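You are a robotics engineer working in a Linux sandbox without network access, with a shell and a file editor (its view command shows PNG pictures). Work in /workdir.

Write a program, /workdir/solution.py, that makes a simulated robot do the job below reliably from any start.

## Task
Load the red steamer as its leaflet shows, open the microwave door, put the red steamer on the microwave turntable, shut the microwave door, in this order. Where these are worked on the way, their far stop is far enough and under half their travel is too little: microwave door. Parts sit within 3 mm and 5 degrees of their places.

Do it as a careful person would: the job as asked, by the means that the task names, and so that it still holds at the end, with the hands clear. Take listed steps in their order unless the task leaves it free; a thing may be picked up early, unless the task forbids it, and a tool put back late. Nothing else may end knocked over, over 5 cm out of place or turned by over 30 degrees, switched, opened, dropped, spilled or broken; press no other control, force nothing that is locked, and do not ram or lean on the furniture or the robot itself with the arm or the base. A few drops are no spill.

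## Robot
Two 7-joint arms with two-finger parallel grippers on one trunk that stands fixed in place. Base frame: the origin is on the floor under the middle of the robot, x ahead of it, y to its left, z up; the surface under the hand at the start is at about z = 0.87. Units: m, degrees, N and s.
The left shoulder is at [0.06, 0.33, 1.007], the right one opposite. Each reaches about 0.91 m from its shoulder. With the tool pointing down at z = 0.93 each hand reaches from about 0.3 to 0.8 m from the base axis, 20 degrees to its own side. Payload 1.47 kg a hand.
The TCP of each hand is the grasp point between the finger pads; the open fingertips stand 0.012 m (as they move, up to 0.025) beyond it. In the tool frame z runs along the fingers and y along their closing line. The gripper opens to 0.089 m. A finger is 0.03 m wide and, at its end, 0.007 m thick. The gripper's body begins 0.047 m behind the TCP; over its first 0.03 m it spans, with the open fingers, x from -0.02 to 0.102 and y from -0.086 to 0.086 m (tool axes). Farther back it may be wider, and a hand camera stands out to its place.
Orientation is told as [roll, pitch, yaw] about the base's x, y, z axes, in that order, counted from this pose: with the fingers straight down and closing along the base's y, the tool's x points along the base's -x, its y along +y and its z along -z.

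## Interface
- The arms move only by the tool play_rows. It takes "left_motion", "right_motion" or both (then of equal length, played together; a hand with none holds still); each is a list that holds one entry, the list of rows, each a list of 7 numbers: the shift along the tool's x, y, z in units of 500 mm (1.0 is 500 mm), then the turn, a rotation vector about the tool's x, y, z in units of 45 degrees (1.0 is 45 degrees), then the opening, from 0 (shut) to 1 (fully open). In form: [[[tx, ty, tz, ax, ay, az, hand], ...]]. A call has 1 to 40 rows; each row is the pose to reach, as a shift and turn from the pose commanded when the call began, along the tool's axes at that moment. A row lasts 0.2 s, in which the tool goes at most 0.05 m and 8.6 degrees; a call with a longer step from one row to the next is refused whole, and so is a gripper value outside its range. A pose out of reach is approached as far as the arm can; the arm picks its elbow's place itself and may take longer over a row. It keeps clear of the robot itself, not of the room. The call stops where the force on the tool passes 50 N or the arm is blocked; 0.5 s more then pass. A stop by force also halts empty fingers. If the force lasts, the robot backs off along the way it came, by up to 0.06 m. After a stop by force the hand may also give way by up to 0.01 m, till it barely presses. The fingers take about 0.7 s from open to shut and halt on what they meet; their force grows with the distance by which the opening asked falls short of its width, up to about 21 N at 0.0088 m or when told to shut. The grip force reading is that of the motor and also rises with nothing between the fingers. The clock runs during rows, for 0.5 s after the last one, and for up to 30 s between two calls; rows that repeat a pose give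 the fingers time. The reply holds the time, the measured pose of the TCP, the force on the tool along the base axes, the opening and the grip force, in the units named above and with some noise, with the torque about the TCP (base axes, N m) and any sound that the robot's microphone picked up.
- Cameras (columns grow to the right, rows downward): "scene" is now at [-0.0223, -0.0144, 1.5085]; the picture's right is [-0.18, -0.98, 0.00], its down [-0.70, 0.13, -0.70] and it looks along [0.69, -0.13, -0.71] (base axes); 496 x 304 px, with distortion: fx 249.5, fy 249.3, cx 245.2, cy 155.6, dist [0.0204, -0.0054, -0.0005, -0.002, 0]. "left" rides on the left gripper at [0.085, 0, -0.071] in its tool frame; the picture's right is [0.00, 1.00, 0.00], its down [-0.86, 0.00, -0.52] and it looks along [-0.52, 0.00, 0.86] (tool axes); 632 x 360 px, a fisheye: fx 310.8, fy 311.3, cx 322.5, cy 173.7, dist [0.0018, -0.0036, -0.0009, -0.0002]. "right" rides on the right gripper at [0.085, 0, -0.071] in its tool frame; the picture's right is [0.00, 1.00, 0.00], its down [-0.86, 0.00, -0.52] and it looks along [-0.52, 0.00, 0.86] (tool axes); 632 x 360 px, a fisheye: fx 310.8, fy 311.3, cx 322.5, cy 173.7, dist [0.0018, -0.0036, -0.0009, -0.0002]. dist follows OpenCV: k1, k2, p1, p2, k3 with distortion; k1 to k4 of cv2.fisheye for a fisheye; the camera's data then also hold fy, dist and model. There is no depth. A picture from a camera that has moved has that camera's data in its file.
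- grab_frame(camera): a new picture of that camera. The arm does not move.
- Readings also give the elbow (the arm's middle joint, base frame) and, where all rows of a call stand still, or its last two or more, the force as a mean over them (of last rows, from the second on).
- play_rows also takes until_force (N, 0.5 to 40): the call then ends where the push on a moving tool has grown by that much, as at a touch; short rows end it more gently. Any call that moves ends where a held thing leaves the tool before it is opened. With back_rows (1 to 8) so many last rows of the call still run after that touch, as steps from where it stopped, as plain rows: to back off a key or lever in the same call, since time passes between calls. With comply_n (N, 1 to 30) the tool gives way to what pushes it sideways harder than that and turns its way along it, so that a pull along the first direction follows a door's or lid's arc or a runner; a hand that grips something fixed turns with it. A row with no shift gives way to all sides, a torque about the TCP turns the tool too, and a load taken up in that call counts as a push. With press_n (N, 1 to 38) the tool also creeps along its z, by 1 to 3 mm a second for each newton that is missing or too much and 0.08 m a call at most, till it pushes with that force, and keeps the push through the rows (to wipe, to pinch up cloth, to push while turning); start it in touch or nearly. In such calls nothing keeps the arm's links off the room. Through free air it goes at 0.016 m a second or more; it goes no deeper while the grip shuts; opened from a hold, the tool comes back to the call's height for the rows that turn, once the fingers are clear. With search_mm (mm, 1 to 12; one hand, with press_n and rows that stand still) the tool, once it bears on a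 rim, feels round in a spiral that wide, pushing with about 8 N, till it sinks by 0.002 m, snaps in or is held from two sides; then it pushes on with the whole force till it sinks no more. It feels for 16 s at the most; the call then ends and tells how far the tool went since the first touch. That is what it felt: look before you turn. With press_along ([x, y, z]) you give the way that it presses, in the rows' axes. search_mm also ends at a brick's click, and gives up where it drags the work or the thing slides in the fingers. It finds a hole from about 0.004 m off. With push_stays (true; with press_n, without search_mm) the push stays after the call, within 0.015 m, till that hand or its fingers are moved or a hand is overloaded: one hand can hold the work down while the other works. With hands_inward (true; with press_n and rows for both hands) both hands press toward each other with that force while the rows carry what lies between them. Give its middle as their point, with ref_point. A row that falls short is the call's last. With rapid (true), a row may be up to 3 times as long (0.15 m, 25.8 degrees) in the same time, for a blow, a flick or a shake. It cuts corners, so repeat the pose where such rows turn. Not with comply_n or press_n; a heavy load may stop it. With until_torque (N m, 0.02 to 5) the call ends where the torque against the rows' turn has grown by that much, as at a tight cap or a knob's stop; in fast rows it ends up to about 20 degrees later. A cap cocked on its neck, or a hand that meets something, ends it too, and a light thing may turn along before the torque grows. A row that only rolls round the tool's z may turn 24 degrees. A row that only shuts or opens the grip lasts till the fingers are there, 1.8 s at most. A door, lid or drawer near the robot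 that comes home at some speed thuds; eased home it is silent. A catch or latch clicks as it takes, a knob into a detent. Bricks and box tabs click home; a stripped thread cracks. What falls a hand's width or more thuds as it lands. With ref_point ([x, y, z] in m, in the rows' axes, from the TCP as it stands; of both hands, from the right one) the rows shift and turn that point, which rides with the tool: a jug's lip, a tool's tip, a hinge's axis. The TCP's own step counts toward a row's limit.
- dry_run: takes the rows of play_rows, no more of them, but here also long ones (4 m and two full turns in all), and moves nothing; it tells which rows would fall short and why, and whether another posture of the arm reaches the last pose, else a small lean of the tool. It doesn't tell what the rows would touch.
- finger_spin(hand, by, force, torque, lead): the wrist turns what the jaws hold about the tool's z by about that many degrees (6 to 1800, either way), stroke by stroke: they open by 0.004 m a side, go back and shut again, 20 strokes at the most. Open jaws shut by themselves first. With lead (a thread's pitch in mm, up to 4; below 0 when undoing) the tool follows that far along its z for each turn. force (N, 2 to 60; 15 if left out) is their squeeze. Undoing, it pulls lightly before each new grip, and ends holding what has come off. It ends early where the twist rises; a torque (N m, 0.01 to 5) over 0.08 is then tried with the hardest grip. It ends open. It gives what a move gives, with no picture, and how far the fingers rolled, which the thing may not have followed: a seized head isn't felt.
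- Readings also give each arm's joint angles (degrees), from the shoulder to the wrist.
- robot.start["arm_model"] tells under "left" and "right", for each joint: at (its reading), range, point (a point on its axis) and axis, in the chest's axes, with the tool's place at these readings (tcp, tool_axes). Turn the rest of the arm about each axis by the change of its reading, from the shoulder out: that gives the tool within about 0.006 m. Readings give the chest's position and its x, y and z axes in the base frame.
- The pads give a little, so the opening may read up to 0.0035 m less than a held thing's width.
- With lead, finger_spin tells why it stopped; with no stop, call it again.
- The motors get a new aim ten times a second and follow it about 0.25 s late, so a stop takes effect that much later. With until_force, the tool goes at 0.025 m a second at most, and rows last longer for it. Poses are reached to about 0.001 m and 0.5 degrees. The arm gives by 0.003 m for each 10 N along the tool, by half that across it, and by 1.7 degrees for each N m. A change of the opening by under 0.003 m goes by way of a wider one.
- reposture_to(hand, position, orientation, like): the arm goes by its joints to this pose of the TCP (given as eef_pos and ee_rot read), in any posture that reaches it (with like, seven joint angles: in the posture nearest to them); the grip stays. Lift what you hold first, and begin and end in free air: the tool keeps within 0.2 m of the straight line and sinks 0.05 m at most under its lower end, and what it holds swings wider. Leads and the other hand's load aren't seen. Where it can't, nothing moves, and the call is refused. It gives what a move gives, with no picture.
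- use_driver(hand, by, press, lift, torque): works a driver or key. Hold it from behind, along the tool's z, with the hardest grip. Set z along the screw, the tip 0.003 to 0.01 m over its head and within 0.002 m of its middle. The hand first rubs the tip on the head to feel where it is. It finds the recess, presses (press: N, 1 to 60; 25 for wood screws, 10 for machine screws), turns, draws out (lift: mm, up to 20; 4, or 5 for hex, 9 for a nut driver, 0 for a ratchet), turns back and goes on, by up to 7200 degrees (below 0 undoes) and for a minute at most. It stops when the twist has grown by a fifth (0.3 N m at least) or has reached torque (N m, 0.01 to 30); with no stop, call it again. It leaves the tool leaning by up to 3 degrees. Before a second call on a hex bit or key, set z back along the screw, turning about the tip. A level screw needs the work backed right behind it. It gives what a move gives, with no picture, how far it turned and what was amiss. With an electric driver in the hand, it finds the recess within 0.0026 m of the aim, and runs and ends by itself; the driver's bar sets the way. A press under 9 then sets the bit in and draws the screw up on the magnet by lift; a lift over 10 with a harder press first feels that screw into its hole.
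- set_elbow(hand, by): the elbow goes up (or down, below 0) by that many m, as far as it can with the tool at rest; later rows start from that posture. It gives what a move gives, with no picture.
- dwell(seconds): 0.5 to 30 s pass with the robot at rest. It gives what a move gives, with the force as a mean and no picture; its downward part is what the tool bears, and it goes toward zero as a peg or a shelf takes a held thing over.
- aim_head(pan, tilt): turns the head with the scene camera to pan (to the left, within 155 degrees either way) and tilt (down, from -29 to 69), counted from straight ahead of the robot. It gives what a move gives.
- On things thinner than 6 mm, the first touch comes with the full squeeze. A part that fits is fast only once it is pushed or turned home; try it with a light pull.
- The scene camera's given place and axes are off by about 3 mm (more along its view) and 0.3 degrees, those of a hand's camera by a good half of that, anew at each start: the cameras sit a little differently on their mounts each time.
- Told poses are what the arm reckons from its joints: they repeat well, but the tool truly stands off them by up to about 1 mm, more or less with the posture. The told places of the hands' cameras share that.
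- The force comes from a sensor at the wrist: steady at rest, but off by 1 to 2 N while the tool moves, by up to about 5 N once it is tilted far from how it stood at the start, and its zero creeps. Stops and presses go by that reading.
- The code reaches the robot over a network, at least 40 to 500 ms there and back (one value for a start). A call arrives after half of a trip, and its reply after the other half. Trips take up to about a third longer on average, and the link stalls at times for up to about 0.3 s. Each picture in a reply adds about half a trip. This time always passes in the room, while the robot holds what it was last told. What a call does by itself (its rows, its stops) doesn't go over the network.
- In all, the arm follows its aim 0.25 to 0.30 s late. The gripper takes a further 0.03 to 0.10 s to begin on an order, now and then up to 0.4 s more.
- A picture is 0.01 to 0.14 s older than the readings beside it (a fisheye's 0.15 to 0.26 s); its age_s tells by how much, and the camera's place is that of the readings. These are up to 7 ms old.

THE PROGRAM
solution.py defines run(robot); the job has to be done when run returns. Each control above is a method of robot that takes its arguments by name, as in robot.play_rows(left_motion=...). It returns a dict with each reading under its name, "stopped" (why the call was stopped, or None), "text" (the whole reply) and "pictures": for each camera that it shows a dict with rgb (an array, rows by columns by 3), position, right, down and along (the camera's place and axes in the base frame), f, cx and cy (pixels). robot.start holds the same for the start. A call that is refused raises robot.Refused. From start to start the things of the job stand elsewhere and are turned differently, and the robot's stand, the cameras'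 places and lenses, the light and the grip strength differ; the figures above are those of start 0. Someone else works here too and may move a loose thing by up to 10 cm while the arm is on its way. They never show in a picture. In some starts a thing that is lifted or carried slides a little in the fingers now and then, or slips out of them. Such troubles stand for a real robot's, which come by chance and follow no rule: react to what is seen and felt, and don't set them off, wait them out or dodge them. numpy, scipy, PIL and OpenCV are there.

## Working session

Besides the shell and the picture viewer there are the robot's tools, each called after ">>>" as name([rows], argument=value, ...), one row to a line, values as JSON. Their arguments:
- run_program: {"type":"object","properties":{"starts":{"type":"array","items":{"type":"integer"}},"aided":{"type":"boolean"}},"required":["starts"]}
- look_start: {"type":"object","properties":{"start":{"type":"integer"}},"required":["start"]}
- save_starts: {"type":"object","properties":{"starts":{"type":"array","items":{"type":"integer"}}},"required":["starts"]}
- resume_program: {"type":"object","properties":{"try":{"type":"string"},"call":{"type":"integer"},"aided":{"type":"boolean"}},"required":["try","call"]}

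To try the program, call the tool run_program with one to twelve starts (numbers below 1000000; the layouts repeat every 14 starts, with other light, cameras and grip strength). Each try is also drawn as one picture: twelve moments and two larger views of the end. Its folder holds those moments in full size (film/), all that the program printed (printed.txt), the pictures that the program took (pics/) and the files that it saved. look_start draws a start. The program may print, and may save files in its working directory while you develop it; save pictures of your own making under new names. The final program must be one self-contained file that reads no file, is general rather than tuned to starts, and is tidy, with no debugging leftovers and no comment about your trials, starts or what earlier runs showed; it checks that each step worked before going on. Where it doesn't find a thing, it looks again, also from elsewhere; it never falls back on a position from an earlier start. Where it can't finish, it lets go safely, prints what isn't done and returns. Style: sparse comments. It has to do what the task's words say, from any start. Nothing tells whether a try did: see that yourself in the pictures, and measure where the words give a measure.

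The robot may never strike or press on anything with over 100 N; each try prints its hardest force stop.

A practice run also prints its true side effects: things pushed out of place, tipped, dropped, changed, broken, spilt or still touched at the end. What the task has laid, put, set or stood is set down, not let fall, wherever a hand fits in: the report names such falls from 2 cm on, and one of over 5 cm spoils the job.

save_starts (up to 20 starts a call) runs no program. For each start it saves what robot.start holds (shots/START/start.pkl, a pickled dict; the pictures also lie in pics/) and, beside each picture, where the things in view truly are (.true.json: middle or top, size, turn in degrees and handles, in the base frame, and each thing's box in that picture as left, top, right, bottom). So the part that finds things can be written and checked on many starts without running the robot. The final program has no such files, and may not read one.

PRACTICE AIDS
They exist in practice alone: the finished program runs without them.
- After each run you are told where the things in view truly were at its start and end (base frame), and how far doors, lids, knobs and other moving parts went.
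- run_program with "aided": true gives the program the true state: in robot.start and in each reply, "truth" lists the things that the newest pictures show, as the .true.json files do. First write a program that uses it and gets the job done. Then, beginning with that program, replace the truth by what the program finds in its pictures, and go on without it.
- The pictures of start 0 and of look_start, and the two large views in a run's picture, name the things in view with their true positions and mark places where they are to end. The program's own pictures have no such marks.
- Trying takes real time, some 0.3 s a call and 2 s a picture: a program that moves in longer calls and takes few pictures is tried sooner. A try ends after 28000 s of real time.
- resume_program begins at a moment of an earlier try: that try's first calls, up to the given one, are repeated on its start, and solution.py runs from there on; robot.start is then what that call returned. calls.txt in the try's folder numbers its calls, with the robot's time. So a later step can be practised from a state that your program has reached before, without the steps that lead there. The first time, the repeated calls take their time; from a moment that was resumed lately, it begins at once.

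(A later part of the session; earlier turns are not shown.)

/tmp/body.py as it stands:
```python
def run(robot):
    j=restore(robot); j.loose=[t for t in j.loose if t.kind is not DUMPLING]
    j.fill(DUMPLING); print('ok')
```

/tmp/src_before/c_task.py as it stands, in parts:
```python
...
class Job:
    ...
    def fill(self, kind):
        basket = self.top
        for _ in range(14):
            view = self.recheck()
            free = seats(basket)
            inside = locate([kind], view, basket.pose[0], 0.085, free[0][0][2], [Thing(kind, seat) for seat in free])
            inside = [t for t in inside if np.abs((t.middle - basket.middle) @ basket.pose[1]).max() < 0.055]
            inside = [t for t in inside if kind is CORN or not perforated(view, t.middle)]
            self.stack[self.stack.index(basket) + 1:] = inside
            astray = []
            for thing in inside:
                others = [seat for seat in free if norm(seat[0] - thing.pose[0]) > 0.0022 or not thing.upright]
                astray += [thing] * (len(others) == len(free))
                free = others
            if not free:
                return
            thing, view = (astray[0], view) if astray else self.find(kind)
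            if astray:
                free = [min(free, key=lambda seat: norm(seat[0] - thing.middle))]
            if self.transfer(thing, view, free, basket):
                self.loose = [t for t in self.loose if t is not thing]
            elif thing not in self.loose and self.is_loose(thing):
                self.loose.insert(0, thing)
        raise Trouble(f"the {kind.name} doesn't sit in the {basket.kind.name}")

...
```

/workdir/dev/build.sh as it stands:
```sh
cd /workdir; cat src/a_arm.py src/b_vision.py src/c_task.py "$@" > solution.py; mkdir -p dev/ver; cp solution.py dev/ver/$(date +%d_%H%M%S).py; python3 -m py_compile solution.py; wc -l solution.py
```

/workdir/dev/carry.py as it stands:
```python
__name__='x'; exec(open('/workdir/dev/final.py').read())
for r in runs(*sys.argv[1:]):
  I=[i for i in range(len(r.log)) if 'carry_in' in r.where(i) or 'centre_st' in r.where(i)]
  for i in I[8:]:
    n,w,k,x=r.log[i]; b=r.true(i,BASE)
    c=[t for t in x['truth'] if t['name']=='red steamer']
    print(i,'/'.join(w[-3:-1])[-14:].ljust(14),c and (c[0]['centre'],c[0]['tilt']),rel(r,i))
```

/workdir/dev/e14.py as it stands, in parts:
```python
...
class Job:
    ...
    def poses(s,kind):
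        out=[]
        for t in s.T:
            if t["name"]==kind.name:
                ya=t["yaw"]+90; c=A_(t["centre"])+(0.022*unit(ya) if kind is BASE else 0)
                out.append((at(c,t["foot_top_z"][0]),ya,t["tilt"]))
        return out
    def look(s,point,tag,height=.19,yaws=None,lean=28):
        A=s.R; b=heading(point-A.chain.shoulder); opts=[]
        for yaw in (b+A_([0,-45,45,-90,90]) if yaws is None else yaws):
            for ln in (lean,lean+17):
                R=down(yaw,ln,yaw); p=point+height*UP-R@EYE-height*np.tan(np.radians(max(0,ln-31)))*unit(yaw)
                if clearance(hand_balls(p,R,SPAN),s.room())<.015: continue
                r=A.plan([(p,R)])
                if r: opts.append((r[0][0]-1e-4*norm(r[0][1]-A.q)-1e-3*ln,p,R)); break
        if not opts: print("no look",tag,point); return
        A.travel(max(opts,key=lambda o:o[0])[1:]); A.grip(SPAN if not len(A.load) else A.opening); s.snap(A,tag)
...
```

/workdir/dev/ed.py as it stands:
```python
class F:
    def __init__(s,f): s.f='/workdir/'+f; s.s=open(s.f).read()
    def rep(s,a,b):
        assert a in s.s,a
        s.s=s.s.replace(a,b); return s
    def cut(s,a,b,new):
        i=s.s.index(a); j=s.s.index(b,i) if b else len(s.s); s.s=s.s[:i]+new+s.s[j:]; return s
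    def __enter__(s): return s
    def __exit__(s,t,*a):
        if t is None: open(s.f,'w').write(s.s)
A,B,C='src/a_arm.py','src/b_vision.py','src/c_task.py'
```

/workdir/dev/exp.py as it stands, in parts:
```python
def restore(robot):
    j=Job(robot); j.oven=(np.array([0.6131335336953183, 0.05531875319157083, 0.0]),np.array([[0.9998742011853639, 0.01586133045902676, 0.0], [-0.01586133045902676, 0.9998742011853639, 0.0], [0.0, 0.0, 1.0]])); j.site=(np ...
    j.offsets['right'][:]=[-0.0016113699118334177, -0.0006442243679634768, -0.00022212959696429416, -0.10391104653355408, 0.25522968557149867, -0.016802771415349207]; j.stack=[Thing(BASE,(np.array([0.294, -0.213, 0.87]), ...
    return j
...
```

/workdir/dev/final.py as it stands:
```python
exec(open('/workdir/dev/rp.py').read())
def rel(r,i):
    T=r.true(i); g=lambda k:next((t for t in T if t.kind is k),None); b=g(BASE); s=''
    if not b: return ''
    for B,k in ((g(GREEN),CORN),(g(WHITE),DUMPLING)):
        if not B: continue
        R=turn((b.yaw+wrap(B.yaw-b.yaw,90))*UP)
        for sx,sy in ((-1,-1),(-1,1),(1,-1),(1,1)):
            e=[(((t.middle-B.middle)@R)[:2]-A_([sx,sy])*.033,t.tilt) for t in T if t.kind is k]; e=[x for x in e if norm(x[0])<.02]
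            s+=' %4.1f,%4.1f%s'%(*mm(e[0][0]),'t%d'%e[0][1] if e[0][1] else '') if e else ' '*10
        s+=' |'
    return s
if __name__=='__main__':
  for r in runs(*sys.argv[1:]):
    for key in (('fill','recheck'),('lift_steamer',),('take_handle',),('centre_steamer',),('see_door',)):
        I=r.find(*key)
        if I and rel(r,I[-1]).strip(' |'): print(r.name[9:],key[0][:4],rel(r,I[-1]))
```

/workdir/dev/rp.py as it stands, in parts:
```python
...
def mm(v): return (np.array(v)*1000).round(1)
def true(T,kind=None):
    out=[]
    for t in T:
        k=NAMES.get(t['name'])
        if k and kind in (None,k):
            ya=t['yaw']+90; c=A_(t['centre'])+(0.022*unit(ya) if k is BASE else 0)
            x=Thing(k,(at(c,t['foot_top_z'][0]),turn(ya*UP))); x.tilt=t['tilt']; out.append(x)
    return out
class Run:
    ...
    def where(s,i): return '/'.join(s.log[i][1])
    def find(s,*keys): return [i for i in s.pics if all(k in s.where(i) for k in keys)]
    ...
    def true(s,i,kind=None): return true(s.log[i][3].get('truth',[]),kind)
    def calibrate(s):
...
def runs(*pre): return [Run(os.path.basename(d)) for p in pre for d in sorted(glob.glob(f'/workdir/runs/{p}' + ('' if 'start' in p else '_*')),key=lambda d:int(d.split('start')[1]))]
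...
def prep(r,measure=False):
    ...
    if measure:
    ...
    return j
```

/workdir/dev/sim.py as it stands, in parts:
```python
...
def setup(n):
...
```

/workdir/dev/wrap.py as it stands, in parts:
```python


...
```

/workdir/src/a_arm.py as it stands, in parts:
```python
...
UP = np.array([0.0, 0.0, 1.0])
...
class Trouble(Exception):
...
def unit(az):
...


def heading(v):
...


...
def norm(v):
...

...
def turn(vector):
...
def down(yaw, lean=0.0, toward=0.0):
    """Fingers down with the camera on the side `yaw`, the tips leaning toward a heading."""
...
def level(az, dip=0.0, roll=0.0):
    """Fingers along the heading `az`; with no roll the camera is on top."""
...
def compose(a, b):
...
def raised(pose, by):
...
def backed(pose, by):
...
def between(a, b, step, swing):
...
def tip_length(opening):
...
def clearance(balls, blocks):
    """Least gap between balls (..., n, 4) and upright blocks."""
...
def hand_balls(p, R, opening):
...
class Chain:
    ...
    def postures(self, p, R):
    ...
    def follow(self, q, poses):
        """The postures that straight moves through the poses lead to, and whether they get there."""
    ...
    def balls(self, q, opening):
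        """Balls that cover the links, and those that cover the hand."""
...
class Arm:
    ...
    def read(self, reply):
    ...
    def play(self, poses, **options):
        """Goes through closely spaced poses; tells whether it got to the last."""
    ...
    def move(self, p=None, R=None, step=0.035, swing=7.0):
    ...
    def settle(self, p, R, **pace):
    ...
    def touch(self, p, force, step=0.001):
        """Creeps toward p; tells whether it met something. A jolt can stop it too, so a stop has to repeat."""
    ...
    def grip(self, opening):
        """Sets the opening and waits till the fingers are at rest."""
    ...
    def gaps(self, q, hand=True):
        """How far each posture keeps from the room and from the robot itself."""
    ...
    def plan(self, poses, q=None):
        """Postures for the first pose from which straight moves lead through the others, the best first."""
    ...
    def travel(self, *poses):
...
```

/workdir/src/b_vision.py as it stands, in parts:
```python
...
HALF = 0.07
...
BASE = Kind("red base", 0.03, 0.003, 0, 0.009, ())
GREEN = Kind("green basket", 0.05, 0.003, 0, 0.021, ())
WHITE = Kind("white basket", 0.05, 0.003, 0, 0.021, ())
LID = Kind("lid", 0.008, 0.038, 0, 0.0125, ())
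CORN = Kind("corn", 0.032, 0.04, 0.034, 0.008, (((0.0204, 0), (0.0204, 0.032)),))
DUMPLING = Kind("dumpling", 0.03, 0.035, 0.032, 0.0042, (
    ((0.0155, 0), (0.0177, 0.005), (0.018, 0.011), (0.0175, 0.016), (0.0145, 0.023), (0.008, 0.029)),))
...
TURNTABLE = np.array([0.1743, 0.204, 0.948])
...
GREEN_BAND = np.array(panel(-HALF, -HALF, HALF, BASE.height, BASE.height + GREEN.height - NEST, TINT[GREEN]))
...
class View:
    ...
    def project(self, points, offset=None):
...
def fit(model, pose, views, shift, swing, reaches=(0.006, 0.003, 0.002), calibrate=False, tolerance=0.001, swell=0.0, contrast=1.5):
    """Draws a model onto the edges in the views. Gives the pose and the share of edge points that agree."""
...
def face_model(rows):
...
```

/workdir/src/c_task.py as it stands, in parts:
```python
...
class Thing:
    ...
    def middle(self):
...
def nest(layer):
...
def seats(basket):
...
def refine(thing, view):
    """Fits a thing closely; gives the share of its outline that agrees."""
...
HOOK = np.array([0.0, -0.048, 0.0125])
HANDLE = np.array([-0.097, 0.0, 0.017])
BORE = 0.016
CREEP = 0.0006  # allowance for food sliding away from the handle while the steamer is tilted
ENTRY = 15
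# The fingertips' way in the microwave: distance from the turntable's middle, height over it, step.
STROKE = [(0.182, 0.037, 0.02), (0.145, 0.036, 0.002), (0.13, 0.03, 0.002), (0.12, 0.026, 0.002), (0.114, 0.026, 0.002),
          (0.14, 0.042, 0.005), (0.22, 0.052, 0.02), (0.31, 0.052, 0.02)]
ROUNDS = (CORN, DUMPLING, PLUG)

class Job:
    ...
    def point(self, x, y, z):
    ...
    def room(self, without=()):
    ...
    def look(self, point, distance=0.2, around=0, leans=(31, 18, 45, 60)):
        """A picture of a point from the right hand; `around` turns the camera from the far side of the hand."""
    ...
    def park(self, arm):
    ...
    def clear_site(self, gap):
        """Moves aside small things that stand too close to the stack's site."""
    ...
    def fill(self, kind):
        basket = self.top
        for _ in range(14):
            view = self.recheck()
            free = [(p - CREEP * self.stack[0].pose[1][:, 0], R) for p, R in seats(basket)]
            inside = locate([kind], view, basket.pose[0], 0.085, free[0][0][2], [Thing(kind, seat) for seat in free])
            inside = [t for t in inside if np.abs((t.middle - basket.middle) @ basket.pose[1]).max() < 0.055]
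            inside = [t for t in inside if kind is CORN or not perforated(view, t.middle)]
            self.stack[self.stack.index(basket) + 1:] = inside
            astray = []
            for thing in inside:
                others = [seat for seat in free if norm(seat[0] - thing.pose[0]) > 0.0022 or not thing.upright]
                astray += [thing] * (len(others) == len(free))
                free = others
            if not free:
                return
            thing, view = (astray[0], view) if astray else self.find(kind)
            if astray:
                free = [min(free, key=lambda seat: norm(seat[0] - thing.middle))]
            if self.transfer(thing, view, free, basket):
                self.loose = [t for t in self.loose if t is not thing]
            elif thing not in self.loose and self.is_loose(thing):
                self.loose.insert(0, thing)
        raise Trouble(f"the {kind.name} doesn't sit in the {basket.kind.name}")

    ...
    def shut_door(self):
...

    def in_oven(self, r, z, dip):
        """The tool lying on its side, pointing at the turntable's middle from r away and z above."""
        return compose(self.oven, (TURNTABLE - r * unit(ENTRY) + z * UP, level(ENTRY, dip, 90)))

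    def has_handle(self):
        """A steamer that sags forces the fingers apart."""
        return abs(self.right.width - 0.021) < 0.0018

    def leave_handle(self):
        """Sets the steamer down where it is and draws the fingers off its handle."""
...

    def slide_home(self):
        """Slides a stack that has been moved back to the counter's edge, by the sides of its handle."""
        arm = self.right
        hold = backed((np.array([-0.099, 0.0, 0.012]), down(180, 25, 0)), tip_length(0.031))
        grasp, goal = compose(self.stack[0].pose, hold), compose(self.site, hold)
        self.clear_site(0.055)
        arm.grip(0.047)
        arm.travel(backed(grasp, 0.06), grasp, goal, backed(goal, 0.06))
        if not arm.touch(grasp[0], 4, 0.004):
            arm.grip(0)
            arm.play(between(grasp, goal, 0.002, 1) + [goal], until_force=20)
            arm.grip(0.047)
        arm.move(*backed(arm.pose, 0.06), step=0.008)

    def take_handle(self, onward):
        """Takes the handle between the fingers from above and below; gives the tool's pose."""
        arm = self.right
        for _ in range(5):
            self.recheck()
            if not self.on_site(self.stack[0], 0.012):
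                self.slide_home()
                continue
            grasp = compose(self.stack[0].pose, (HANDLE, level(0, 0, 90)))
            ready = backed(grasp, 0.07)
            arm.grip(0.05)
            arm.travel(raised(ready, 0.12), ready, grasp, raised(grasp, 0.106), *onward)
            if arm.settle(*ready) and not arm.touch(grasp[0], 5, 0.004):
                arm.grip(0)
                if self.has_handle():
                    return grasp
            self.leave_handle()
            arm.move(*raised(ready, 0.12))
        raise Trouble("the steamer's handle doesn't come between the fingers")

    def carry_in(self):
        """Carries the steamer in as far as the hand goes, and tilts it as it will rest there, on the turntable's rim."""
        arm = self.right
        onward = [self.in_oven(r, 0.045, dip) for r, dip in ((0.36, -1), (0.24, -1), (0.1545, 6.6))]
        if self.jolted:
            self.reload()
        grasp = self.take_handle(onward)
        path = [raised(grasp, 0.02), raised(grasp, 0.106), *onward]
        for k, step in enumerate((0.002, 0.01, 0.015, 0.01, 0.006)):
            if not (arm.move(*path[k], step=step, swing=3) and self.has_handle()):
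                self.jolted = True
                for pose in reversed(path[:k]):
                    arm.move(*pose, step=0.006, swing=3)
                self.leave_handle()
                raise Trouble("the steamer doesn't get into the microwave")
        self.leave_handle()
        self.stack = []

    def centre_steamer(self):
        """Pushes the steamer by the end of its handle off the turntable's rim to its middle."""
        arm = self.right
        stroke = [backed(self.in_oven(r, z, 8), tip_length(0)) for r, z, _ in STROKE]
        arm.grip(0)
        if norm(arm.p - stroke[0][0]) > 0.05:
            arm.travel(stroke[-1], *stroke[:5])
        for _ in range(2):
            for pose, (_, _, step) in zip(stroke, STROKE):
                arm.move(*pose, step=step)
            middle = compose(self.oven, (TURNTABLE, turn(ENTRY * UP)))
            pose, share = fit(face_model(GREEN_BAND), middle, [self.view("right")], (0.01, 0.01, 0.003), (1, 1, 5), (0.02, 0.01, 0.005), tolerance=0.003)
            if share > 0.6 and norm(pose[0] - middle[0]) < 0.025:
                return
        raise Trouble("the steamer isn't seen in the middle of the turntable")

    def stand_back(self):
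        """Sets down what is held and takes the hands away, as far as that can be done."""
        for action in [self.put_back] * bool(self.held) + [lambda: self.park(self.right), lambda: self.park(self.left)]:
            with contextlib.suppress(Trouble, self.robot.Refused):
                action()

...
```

```bash
cd /workdir && export OMP_NUM_THREADS=1 && python3 dev/carry.py 040_start156 | cut -c1-105 | uniq -f2; cat dev/mk.py
```

```text
470 e_handle/touch ([0.297, -0.289, 0.885], 0)  -2.0, 1.0  0.0, 1.0 -1.0, 0.0           |            0.0,
471 ke_handle/grip ([0.297, -0.289, 0.885], 0)  -1.0, 1.0  0.0, 1.0 -1.0, 0.0           |            0.0,
473 carry_in/move  ([0.298, -0.289, 0.905], 1)   0.0, 1.0t1  0.0, 1.0t1 -0.0, 1.0t1           |          
474 carry_in/move  ([0.297, -0.289, 0.991], 1)  -1.0, 0.0t1  0.0, 0.0t1 -0.0, 0.0t1           |          
475 carry_in/move  ([0.518, 0.091, 0.989], 1)  -0.4,-0.1t1 -0.1, 0.4t1  0.3, 0.6t1           |           
476 carry_in/move  ([0.634, 0.123, 0.994], 0)  -1.9, 0.8  0.2, 0.0 -0.2,-0.0           |            0.2, 
477 carry_in/move  ([0.715, 0.142, 0.981], 7)  -0.0, 0.2t7  0.2, 0.0t7 -0.2,-0.0t7           |           
478 e_handle/touch ([0.715, 0.141, 0.974], 7)  -0.0, 0.2t7  0.5, 1.0t7  0.1, 0.9t7           |           
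479 e_handle/touch ([0.715, 0.142, 0.973], 6)  -1.0, 0.5t6  0.5, 1.0t6 -0.2,-0.0t6           |           
486 e_steamer/move ([0.75, 0.148, 0.966], 2)   1.1, 1.4t2  2.8, 0.7t2 -0.6,-0.1t2           |            
487 e_steamer/move ([0.754, 0.149, 0.966], 2)   1.8, 0.2t2  2.6,-0.3t2  0.4,-0.4t2           |           
488 e_steamer/move ([0.769, 0.153, 0.963], 0)   1.1, 1.4  3.0, 1.6 -0.6,-0.1           |            1.6,-
489 e_steamer/move ([0.77, 0.154, 0.963], 0)   1.6, 0.8  3.2,-0.1 -0.3,-0.5           |            1.0,-0
490 e_steamer/move ([0.77, 0.154, 0.963], 0)   1.1, 1.4  3.8, 0.4 -0.8,-1.1           |            1.0,-0
"""mk.py RUN LOGIDX body.py -> dev/exp.py: restore(robot) rebuilds the job's state at that call"""
exec(open('/workdir/dev/rp.py').read())
r=Run(sys.argv[1]); I=int(sys.argv[2]); j=prep(r,True)
v=r.view(r.find('measure_edge')[-1]); j.look=lambda *a:v; j.measure_edge()
W=[]
for i in range(I,-1,-1):
    if isinstance(r.log[i][3],str): continue
    for t in r.true(i):
        same=[w for w in W if w.kind is t.kind]
        if len(same)<(4 if t.kind in (CORN,DUMPLING) else 1) and all(norm(w.middle-t.middle)>.02 for w in same) and norm(t.middle-r.state(i).right.p)>.05: W.append(t)
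K={BASE:'BASE',GREEN:'GREEN',WHITE:'WHITE',LID:'LID',CORN:'CORN',DUMPLING:'DUMPLING',PLUG:'PLUG'}
L=lambda T:'['+', '.join(f'Thing({K[t.kind]},(np.array({t.pose[0].tolist()}),turn({t.yaw}*UP)))' for t in sorted(T,key=lambda t:t.pose[0][2]))+']'
on=[t for t in W if norm((t.middle-j.site[0])[:2])<.06]
open('/workdir/dev/exp.py','w').write(f'''

def restore(robot):
    j=Job(robot); j.oven=(np.array({j.oven[0].tolist()}),np.array({j.oven[1].tolist()})); j.site=(np.array({j.site[0].tolist()}),np.array({j.site[1].tolist()}))
    j.offsets['right'][:]={j.offsets['right'].tolist()}; j.stack={L(on)}; j.loose={L([t for t in W if t not in on])}
    return j
'''+open(sys.argv[3]).read()+open('/workdir/dev/wrap.py').read()); print(j.site[0],heading(j.site[1][:,0]),[t.kind.name for t in on],len(W))
```

```bash
cd /workdir && export OMP_NUM_THREADS=1 && cp -r src dev/src_040 && python3 - <<'E'
exec(open('dev/ed.py').read())
with F(C) as f:
    f.rep('''HANDLE = np.array([-0.097, 0.0, 0.017])
''','''FLAT_HOLD = np.array([-0.097, 0.0, 0.017]), level(0, 0, 90)
SIDE_HOLD = backed((np.array([-0.094, 0.0, 0.024]), level(0, 15)), tip_length(0.031))
''')
    f.cut("# The fingertips' way in the microwave","ROUNDS =","""# The steamer's way from the turntable's rim: distance from the middle, tilt.
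DESCENT = [(0.0606, 6.6), (0.028, 6), (0, 1.5), (0, -0.4)]
""")
    f.cut("    def in_oven(","    def has_handle(",'''    def on_turntable(self, short, tilt):
        """The steamer's pose short of the turntable's middle, tilted about the far edge of its foot."""
        R = turn(ENTRY * UP) @ turn(tilt * unit(90))
        return compose(self.oven, (TURNTABLE + (HALF - short) * unit(ENTRY) - HALF * R[:, 0], R))

''')
    f.cut("    def slide_home(","    def take_handle(",'''    def guide(self, grasp, *path):
        """Takes the handle by its sides and leads the steamer along without lifting it."""
        arm = self.right
        if arm.settle(*backed(grasp, 0.06)) and not arm.touch(grasp[0], 4, 0.004):
            arm.grip(0)
            if abs(arm.width - 0.031) < 0.004:
                arm.play([pose for a, b in zip((grasp, *path), path) for pose in between(a, b, 0.002, 0.4)], until_force=20)
            arm.grip(0.047)
        arm.move(*backed(arm.pose, 0.06), step=0.008)

    def slide_home(self):
        """Slides a stack that has been moved back to the counter's edge."""
        hold = backed((np.array([-0.099, 0.0, 0.012]), down(180, 25, 0)), tip_length(0.031))
        grasp, goal = compose(self.stack[0].pose, hold), compose(self.site, hold)
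        self.clear_site(0.055)
        self.right.grip(0.047)
        self.right.travel(backed(grasp, 0.06), grasp, goal, backed(goal, 0.06))
        self.guide(grasp, goal)

''')
    f.rep("(HANDLE, level(0, 0, 90)))","FLAT_HOLD)")
    f.rep("""        onward = [self.in_oven(r, 0.045, dip) for r, dip in ((0.36, -1), (0.24, -1), (0.1545, 6.6))]
""","""        onward = [raised(compose(self.on_turntable(*stop), FLAT_HOLD), rise)
                  for stop, rise in (((0.263, -1), 0.031), ((0.143, -1), 0.031), (DESCENT[0], 0.009))]
""")
    f.rep("""        self.leave_handle()
        self.stack = []
""","""        self.leave_handle()
        self.stack = []
        arm.move(*backed(arm.pose, 0.1), step=0.02)
""")
    f.cut("    def centre_steamer(","    def stand_back(",'''    def centre_steamer(self):
        """Eases the steamer off the turntable's sloping rim to its middle."""
        arm, stops = self.right, [self.on_turntable(*stop) for stop in DESCENT]
        path = [compose(stop, SIDE_HOLD) for stop in stops]
        lookout = backed(path[0], 0.1)
        arm.grip(0.047)
        arm.travel(lookout, *path)
        for _ in range(4):
            view = self.view("right")
            fits = [fit(face_model(GREEN_BAND), stop, [view], (0.01, 0.01, 0), (0, 0, 3), (0.02, 0.01, 0.005), tolerance=0.003) for stop in stops]
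            pose, share = max(fits, key=lambda found: found[1])
            short = norm((pose[0] - stops[-1][0])[:2])
            if share < 0.6:
                break
            if short < 0.012:
                return
            self.guide(compose(pose, SIDE_HOLD), *(tool for tool, stop in zip(path, DESCENT) if stop[0] < short - 0.01))
            arm.move(*lookout, step=0.02)
        raise Trouble("the steamer isn't seen in the middle of the turntable")

''')
E
cat > /tmp/body.py <<'E'
def run(robot):
    j=restore(robot); j.door=100
    j.carry_in(); j.centre_steamer(); print("ok")
E
python3 dev/story.py 040 | grep -E "156|166" | grep -o "carry_in@[0-9]*"; python3 dev/mk.py 040_start156 461 /tmp/body.py; sh dev/build.sh dev/exp.py
```

```text
carry_in@462
carry_in@507
[ 0.2961 -0.3128  0.87  ] -90.10503954039379 ['red base', 'green basket', 'corn', 'corn', 'corn', 'white basket', 'dumpling', 'dumpling', 'dumpling', 'lid', 'vent plug', 'corn', 'dumpling'] 13
1531 solution.py
```

>>> resume_program(try="040_start156", call=461, aided=true)

```text
start 156: the program ran to its end; ended at 891 s after 35 calls; force stops 0; side effects: none; picture: runs/041_start156/film.png
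truly, at the start (base frame, m): red steamer middle [0.347, -0.366, 0.885], turned -93.0 degrees; green steamer basket middle [0.368, -0.577, 0.899], turned 89.0 degrees; corn piece middle [0.737, -0.47, 0.886], turned -96.0 degrees; corn piece middle [0.748, -0.238, 0.886], turned -134.0 degrees; corn piece middle [0.615, -0.356, 0.89], turned -90.0 degrees; corn piece middle [0.615, -0.417, 0.89], turned -90.0 degrees; white steamer basket middle [0.347, -0.731, 0.899], turned -91.0 degrees; dumpling middle [0.527, -0.239, 0.889], turned 55.0 degrees; dumpling middle [0.739, -0.321, 0.885], turned -131.0 degrees; dumpling middle [0.555, -0.356, 0.889], turned -90.0 degrees; dumpling middle [0.555, -0.417, 0.889], turned -90.0 degrees; red steamer lid middle [0.345, -0.901, 0.888], turned -91.0 degrees; white vent plug middle [0.489, -0.177, 0.883], turned 132.0 degrees; microwave door middle [0.638, 0.154, 1.039], turned to 0.0 degrees (shut 0.0, open 100.0); power level key middle [0.615, -0.08, 1.096], slid to -0.0 (shut 0.0, open 0.001); one key middle [0.615, -0.066, 1.076], slid to -0.0 (shut 0.0, open 0.001)
truly, at the end (base frame, m): red steamer middle [0.77, 0.152, 0.963], turned -76.0 degrees; green steamer basket middle [0.792, 0.157, 0.997], turned -166.0 degrees; corn piece middle [0.752, 0.181, 0.998], turned 68.0 degrees; corn piece middle [0.767, 0.117, 0.998], turned -31.0 degrees; corn piece middle [0.832, 0.133, 0.999], turned 119.0 degrees; white steamer basket middle [0.792, 0.157, 1.041], turned 105.0 degrees; dumpling middle [0.752, 0.18, 1.041], turned -171.0 degrees; dumpling middle [0.815, 0.196, 1.041], turned -16.0 degrees; dumpling middle [0.832, 0.133, 1.041], turned 14.0 degrees; red steamer lid middle [0.792, 0.157, 1.074], turned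 105.0 degrees; white vent plug middle [0.792, 0.157, 1.089], turned -123.0 degrees; microwave door middle [0.439, 0.38, 1.039], turned to 99.6 degrees (shut 0.0, open 100.0); seven key middle [0.615, -0.066, 1.035], slid to -0.0 (shut 0.0, open 0.001); four key middle [0.615, -0.066, 1.056], slid to -0.0 (shut 0.0, open 0.001); timer key middle [0.615, -0.066, 1.014], slid to -0.0 (shut 0.0, open 0.001); one key middle [0.615, -0.066, 1.076], slid to -0.0 (shut 0.0, open 0.001)
truly, parts that move: microwave door turns from 0 (shut) to 100 (open) degrees: 0 at the start, 0 to 99.6 on the way, 99.6 at the end; power level key slides from 0 (shut) to 1 (open) mm: -0 at the start, -0 to -0 on the way, -0 at the end; one key slides from 0 (shut) to 1 (open) mm: -0 at the start, -0 to -0 on the way, -0 at the end; reheat key slides from 0 (shut) to 1 (open) mm: -0 at the start, -0 to -0 on the way, -0 at the end; hot drink key slides from 0 (shut) to 1 (open) mm: -0 at the start, -0 to -0 on the way, -0 at the end; four key slides from 0 (shut) to 1 (open) mm: -0 at the start, -0 to -0 on the way, -0 at the end; eight key slides from 0 (shut) to 1 (open) mm: -0 at the start, -0 to -0 on the way, -0 at the end; five key slides from 0 (shut) to 1 (open) mm: -0 at the start, -0 to -0 on the way, -0 at the end
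ok
```

```bash
cd /workdir && export OMP_NUM_THREADS=1 && cat > dev/wheel.py <<'E'
__name__='x'; exec(open('/workdir/dev/final.py').read())
for r in runs(*sys.argv[1:]):
  for i in [i for i in range(len(r.log)) if 'centre_st' in r.where(i)]:
    n,w,k,x=r.log[i]; c=[t for t in x['truth'] if t['name']=='red steamer']
    print(i,w[-2],x.get('right_force'),x.get('right_width'),np.round(x.get('right_joint angles',[0]*7))[[2,4,5,6]],c and (c[0]['centre'],c[0]['tilt']),(x['stopped'] or '')[:20],rel(r,i)[:24])
E
python3 dev/wheel.py 041; ls runs/041_start156/pics/*.png; python3 - <<'E'
import cv2,glob,numpy as np
f=sorted(glob.glob('/workdir/runs/041_start156/pics/*right.png'))[-2:]
cv2.imwrite('/tmp/a.png',np.hstack([cv2.imread(x) for x in f]))
E
```

```text
22 grip [1.0, -2.4, -0.6] 0.0464 [  18. -126.   56. -125.] ([0.717, 0.14, 0.973], 6)   -1.8,-0.1t6 -0.7,-0.2t6
23 reach [-0.1, -2.0, -0.7] 0.0464 [   2. -104.   32.  120.] ([0.717, 0.14, 0.973], 6)   -1.8,-0.1t6 -0.7,-0.2t6
24 centre_steamer None None [0 0 0 0] ([0.717, 0.14, 0.973], 6)   -1.8,-0.1t6 -0.7,-0.2t6
25 move [0.3, -1.6, -1.0] 0.0464 [   0. -110.   29.  123.] ([0.717, 0.14, 0.973], 6)   -1.8,-0.1t6 -0.7,-0.2t6
26 move [0.1, -1.9, -0.6] 0.0464 [   0. -110.   29.  124.] ([0.717, 0.14, 0.973], 6)   -1.8,-0.1t6 -0.7,-0.2t6
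27 touch [0.4, -1.9, -1.0] 0.0464 [  -2. -112.   26.  125.] ([0.717, 0.14, 0.973], 6)   -1.8,-0.1t6 -0.7,-0.2t6
28 grip [0.5, -2.0, -0.7] 0.032 [  -2. -112.   26.  125.] ([0.718, 0.14, 0.973], 6)   -0.4,-0.1t6  0.9, 0.1t6
29 grip [0.5, -1.8, -0.6] 0.032 [  -2. -112.   26.  125.] ([0.718, 0.14, 0.973], 6)   -0.4,-0.1t6  0.9, 0.1t6
30 guide [2.0, -1.5, -0.6] 0.032 [  -2. -121.   29.  133.] ([0.77, 0.152, 0.963], 0)   -0.9, 0.2 -0.0,-0.0  0.
31 grip [0.8, -2.1, -0.9] 0.0472 [  -2. -121.   29.  134.] ([0.77, 0.152, 0.963], 0)   -0.9, 0.2 -0.0,-0.0  0.
32 move [0.2, -2.0, -1.0] 0.0472 [  -2. -122.   34.  136.] ([0.77, 0.152, 0.963], 0)   -0.9, 0.2 -0.0,-0.0  0.
33 move [0.6, -1.8, -0.7] 0.0472 [   1. -105.   32.  121.] ([0.77, 0.152, 0.963], 0)   -0.9, 0.2 -0.0,-0.0  0.
34 centre_steamer None None [0 0 0 0] ([0.77, 0.152, 0.963], 0)   -0.9, 0.2 -0.0,-0.0  0.
runs/041_start156/pics/516_right.png
runs/041_start156/pics/540_right.png
runs/041_start156/pics/551_right.png
```

View /tmp/a.png

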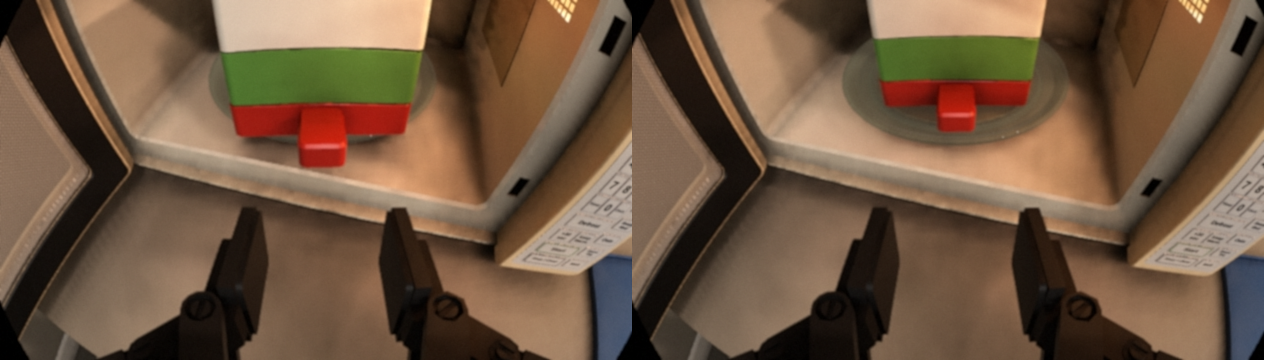

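```bash
cd /workdir && export OMP_NUM_THREADS=1 && python3 - <<'E'
exec(open('dev/ed.py').read())
with F(C) as f:
    f.rep('''            free = [(p - CREEP * self.stack[0].pose[1][:, 0], R) for p, R in seats(basket)]
''','''            free = seats(basket)
''')
    f.rep('''CREEP = 0.0006  # allowance for food sliding away from the handle while the steamer is tilted
''','')
E
cat > dev/sim2.py <<'E'
__name__='x'; exec(open('/workdir/dev/sim.py').read())
for n in map(int,sys.argv[1:]):
    j=setup(n); j.loose=[]; j.stack=[Thing(BASE,j.site)]
    for k in (GREEN,WHITE,LID): j.stack.append(Thing(k,nest(j.stack[-1])))
    try:
        j.park(j.left); j.park(j.right); j.door=100; j.recheck=lambda:j.look(j.stack[-1].middle)
        g=j.right.grip; j.right.grip=lambda w:g(w or .02); j.carry_in()
        j.right.grip=lambda w:g(w or .031); seq=iter([1,0,0,0,0,0,0,1]); fit=lambda m,p,*a,**k:(p,next(seq))
        path=[compose(j.on_turntable(*s),SIDE_HOLD) for s in DESCENT]; P=j.right.plan([backed(path[0],.1),*path])
        j.centre_steamer(); q=j.right.q.round(); j.park(j.right); print(n,'ok',len(P),round(P[0][0],3),q)
    except Trouble as e: print(n,'TROUBLE',e, [f.name for f in traceback.extract_tb(e.__traceback__)])
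E
python3 dev/sim2.py 0 3 7 9 10 > /tmp/s2.txt &
cat > dev/seatv.py <<'E'
exec(open('/workdir/dev/rp.py').read())
D={CORN:[],DUMPLING:[]}
for r in runs(*sys.argv[1:]):
    I=r.find('fill','recheck')
    if not I: continue
    r.calibrate()
    for B,kind,nxt in ((GREEN,CORN,WHITE),(WHITE,DUMPLING,LID)):
        on=lambda i,k:any(t.pose[0][2]>.885 for t in r.true(i,k))
        i=[i for i in I if on(i,B) and not on(i,nxt)][-1]; v=r.view(i); g=r.true(i,B)[0]; b=Thing(B,g.pose); refine(b,v); out=''
        for s,st in zip(seats(b),seats(g)):
            t=Thing(kind,s); refine(t,v); T=[x for x in r.true(i,kind) if norm(x.pose[0]-st[0])<.01]
            if not T: continue
            a,c=mm(t.pose[0]-s[0])[:2],mm(T[0].pose[0]-st[0])[:2]; D[kind].append(np.r_[a,c])
            if max(norm(a),norm(c))>1.7: print(r.name,kind.name,'seen',a,'true',c)
for k,d in D.items(): d=np.array(d); print(k.name,len(d),'mean',d.mean(0).round(2),'sd',d.std(0).round(2),'sd diff',(d[:,:2]-d[:,2:]).std(0).round(2),'seen radial pct',np.percentile(norm(d[:,:2]),[50,90,97,100]).round(2))
E
python3 dev/seatv.py 034 039 040; wait; cat /tmp/s2.txt
```

```text
034_start128 corn seen [-0.1 -1.2] true [ 0.6 -1.6]
034_start128 dumpling seen [-0.8 -1.1] true [-1.4 -1.6]
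034_start129 dumpling seen [-0.7 -1.7] true [-1. -2.]
034_start133 dumpling seen [-0.9 -0.5] true [-2. -1.]
034_start134 dumpling seen [-0.4  1.5] true [-1.  2.]
034_start136 dumpling seen [-1.2  0.7] true [-1.4  1.6]
039_start144 corn seen [-0.2 -1.7] true [-0.6 -1.6]
039_start144 corn seen [-0.1 -0.7] true [ 0.6 -1.6]
039_start144 corn seen [-1.2 -1.6] true [-0.4 -1.4]
039_start144 dumpling seen [-0.5 -1.4] true [-0.6 -1.6]
039_start146 dumpling seen [0.2 1.8] true [-0.  2.]
039_start149 corn seen [ 1.  -1.6] true [ 1. -1.]
039_start150 corn seen [-1.5  0. ] true [-2.  0.]
040_start153 corn seen [1.4 1.1] true [1. 1.]
040_start154 corn seen [-1.6  1.3] true [-2.  1.]
040_start155 corn seen [-0.9  0.1] true [-2.  0.]
040_start156 corn seen [-0.1  0.9] true [0. 2.]
040_start156 dumpling seen [-0.7  1.6] true [-1.  1.]
040_start161 corn seen [-0.9 -1.3] true [-0. -2.]
040_start165 corn seen [-0.5  1.9] true [-0.  2.]
040_start165 dumpling seen [0.1 2. ] true [-0.4  1.6]
040_start166 corn seen [-0.6  2.1] true [-1.  2.]
040_start166 dumpling seen [-0.7  2. ] true [-1.  1.]
040_start166 dumpling seen [-1.3  1.8] true [-2.  1.]
040_start166 dumpling seen [-1.3  1.2] true [-2.  1.]
corn 140 mean [-0.1  -0.    0.03  0.11] sd [0.62 0.75 0.74 0.8 ] sd diff [0.54 0.43] seen radial pct [0.82 1.48 1.87 2.18]
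dumpling 140 mean [-0.02  0.18 -0.26  0.14] sd [0.54 0.76 0.73 0.81] sd diff [0.51 0.44] seen radial pct [0.81 1.43 1.8  2.22]
0 ok 13 0.092 [  49.    7.   -1.  117. -104.   32.  120.]
3 ok 8 0.092 [ 58.  21.  -3. 100. -93.  37. 112.]
7 TROUBLE the right arm finds no way to [0.58 0.24 1.04] ['<module>', 'centre_steamer', 'travel']
9 ok 14 0.092 [  36.   -5.    1.  130. -117.   24.  128.]
10 ok 8 0.092 [ 50.  20.  -4. 101. -99.  30. 115.]
```

```bash
cd /workdir && export OMP_NUM_THREADS=1 && cat > dev/sim3.py <<'E'
__name__='x'; exec(open('/workdir/dev/sim.py').read())
j=setup(7); j.loose=[]; j.park(j.left); j.park(j.right); j.door=100; a=j.right
path=[compose(j.on_turntable(*s),SIDE_HOLD) for s in DESCENT]; poses=[backed(path[0],.1),*path]
q=a.chain.postures(*poses[0]); tr,ok=a.chain.follow(q,poses)
for k in range(len(q)): print(q[k].round(),tr[-1,k].round(),ok[k],a.gaps(tr[:,k],hand=False).min().round(3),a.gaps(q[k:k+1]).round(3))
print(a.plan(poses))
links,palm=a.chain.balls(q[:1],.047)
print([(i,clearance(palm,[b]).round(3)) for i,b in enumerate(j.room()) if clearance(palm,[b])<.03])
E
python3 dev/sim3.py
```

```text
[-78. -92.  80.  81.  81.  32.  14.] [-117.  -92.   90.   33.   41.   21.   52.] False -0.047 [-0.047]
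[  10.   63.   80.   84. -132.   75.   91.] [  31.   89.   90.   33. -160.   52.   77.] False 0.044 [0.048]
[  22.   44.   50.   82. -111.   57.  100.] [  32.   80.   62.   34. -138.   47.   86.] False 0.067 [0.048]
[  34.   38.   30.   81. -101.   48.  103.] [  36.   74.   38.   34. -119.   41.   91.] False 0.062 [0.048]
[ 44.  35.  15.  81. -94.  42. 103.] [ 44.  78.  10.  22. -89.  34.  86.] False 0.06 [0.048]
[ 54.  34.   0.  81. -87.  37. 103.] [ 49.  77. -15.  25. -63.  28.  85.] False 0.059 [0.048]
[ 64.  35. -15.  81. -80.  31. 103.] [ 50.  82. -33.  17. -38.  27.  77.] False 0.052 [0.048]
[ 74.  37. -30.  82. -70.  25. 100.] [ 52.  83. -42.  18. -27.  26.  75.] False 0.045 [0.045]
[ 87.  44. -50.  84. -51.  17.  92.] [ 59.  79. -55.  34. -16.  18.  75.] False 0.011 [0.011]
[102.  73. -80.  84.  47.  15.  26.] [ 59.  87. -74.  27.  14.  22.  63.] False -0.05 [-0.05]
[]
[]
```

```bash
cd /workdir && export OMP_NUM_THREADS=1 && python3 - <<'E'
exec(open('dev/ed.py').read())
with F(C) as f:
    f.rep("> 0.0022 or not","> 0.002 or not")
    f.rep("ENTRY = 15\n","")
    f.cut("# The steamer's way from the turntable's rim","ROUNDS =","""# The steamer's way from the turntable's rim to its middle: distance, tilt, heading.
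DESCENT = [(0.0606, 6.6, 15), (0.028, 6, 20), (0, 1.5, 22), (0, -0.4, 22)]
""")
    f.rep("[-0.094, 0.0, 0.024]","[-0.097, 0.0, 0.024]")
    f.rep("def on_turntable(self, short, tilt):","def on_turntable(self, short, tilt, yaw):")
    f.rep("turn(ENTRY * UP) @","turn(yaw * UP) @").rep("unit(ENTRY)","unit(yaw)")
    f.rep("((0.263, -1), 0.031), ((0.143, -1), 0.031)","((0.263, -1, 15), 0.031), ((0.143, -1, 15), 0.031)")
E
grep -n ENTRY src/c_task.py; python3 dev/sim2.py 0 3 7 9 10; python3 dev/sim3.py | head -7 | tail -3; python3 - <<'E'
exec(open('/workdir/dev/rp.py').read())
r=Run('041_start156'); j=prep(r); v=r.view(24)
im=np.nan_to_num(v.rgb,nan=60).astype(np.uint8).copy(); im=cv2.resize(im,None,fx=2,fy=2)
for y in (0.03,0.05,0.07):
    uv=v.project(np.array([j.point(.03,y,z) for z in np.arange(.933,1.1,.01)]))
    for u in uv: cv2.circle(im,tuple(np.int32(2*u)),2,(0,255,255),-1)
cv2.imwrite('/tmp/a.png',im[:520,600:,::-1])
for s in DESCENT:
    b=hand_balls(*compose(j.on_turntable(*s),SIDE_HOLD),.047); c=(b[:,:3]-j.oven[0])@j.oven[1]
    k=c[:,0]+b[:,3]>.02; print('min y',(c[k,1]-b[k,3]).min().round(3),'max z',(c[k,2]+b[k,3]).max().round(3),'min z',(c[k,2]-b[k,3]).min().round(3))
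E
```

```text
0 ok 13 0.092 [  46.    7.    2.  118. -104.   32.  120.]
3 ok 8 0.092 [ 58.  21.  -3. 100. -93.  37. 113.]
7 ok 8 0.083 [  10.   63.   80.   85. -131.   75.   91.]
9 ok 13 0.091 [  31.   -5.    6.  130. -117.   24.  129.]
10 ok 12 0.092 [ 49.  19.  -2. 102. -99.  30. 115.]
[ 44.  35.  15.  81. -94.  42. 104.] [ 39.  71.  12.  34. -98.  24.  92.] True 0.053 [0.051]
[ 54.  34.   0.  81. -87.  37. 104.] [ 43.  71.  -2.  34. -86.  20.  93.] True 0.053 [0.051]
[ 64.  35. -15.  82. -80.  31. 103.] [ 47.  71. -15.  34. -73.  17.  92.] True 0.053 [0.051]
min y 0.122 max z 1.013 min z 0.978
min y 0.065 max z 1.141 min z 0.976
min y 0.068 max z 1.123 min z 0.963
min y 0.068 max z 1.115 min z 0.957
```

View /tmp/a.png

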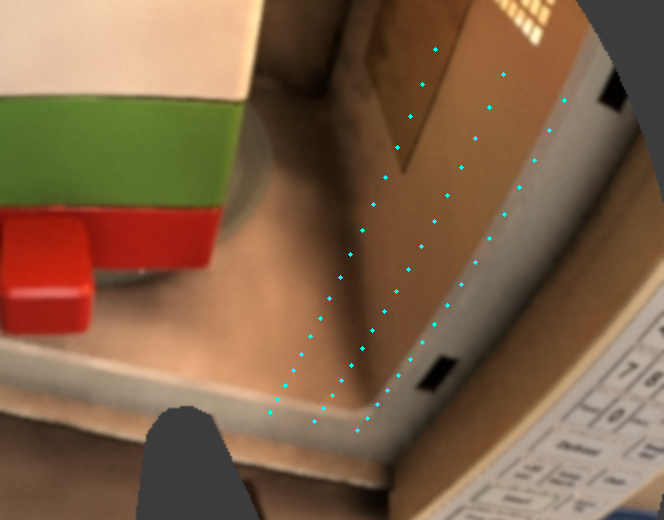

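```bash
cd /workdir && export OMP_NUM_THREADS=1 && python3 - <<'E'
exec(open('dev/ed.py').read())
with F(C) as f:
    f.rep("(0.028, 6, 20), (0, 1.5, 22), (0, -0.4, 22)","(0.028, 6, 21), (0, 1.5, 26), (0, -0.4, 26)")
    f.rep("(0.01, 0.01, 0), (0, 0, 3), (0.02, 0.01, 0.005)","(0.01, 0.01, 0), (0, 0, 5), (0.02, 0.01, 0.005)")
E
python3 dev/sim2.py 0 7 9; python3 dev/story.py 040 | grep -E "161" | grep -o "carry_in@[0-9]*"
cat > /tmp/body.py <<'E'
def run(robot):
    j=restore(robot); j.door=100
    j.carry_in(); j.centre_steamer(); j.shut_door(); print("ok")
E
N=$(python3 dev/story.py 040 | grep -E "start161" | grep -o "carry_in@[0-9]*" | cut -d@ -f2); python3 dev/mk.py 040_start161 $((N-1)) /tmp/body.py; sh dev/build.sh dev/exp.py
```

```text
0 ok 13 0.086 [  43.    7.    5.  118. -104.   33.  120.]
7 ok 8 0.083 [ 80.  39. -39.  83. -64.  22.  99.]
9 ok 12 0.081 [ -29.  -11.   63.  128. -119.   16.  137.]
carry_in@504
[ 0.3444 -0.1622  0.87  ] -89.92991905090844 ['red base', 'green basket', 'white basket', 'lid', 'vent plug', 'corn', 'corn', 'dumpling', 'dumpling', 'dumpling', 'dumpling', 'corn', 'corn'] 13
1529 solution.py
```

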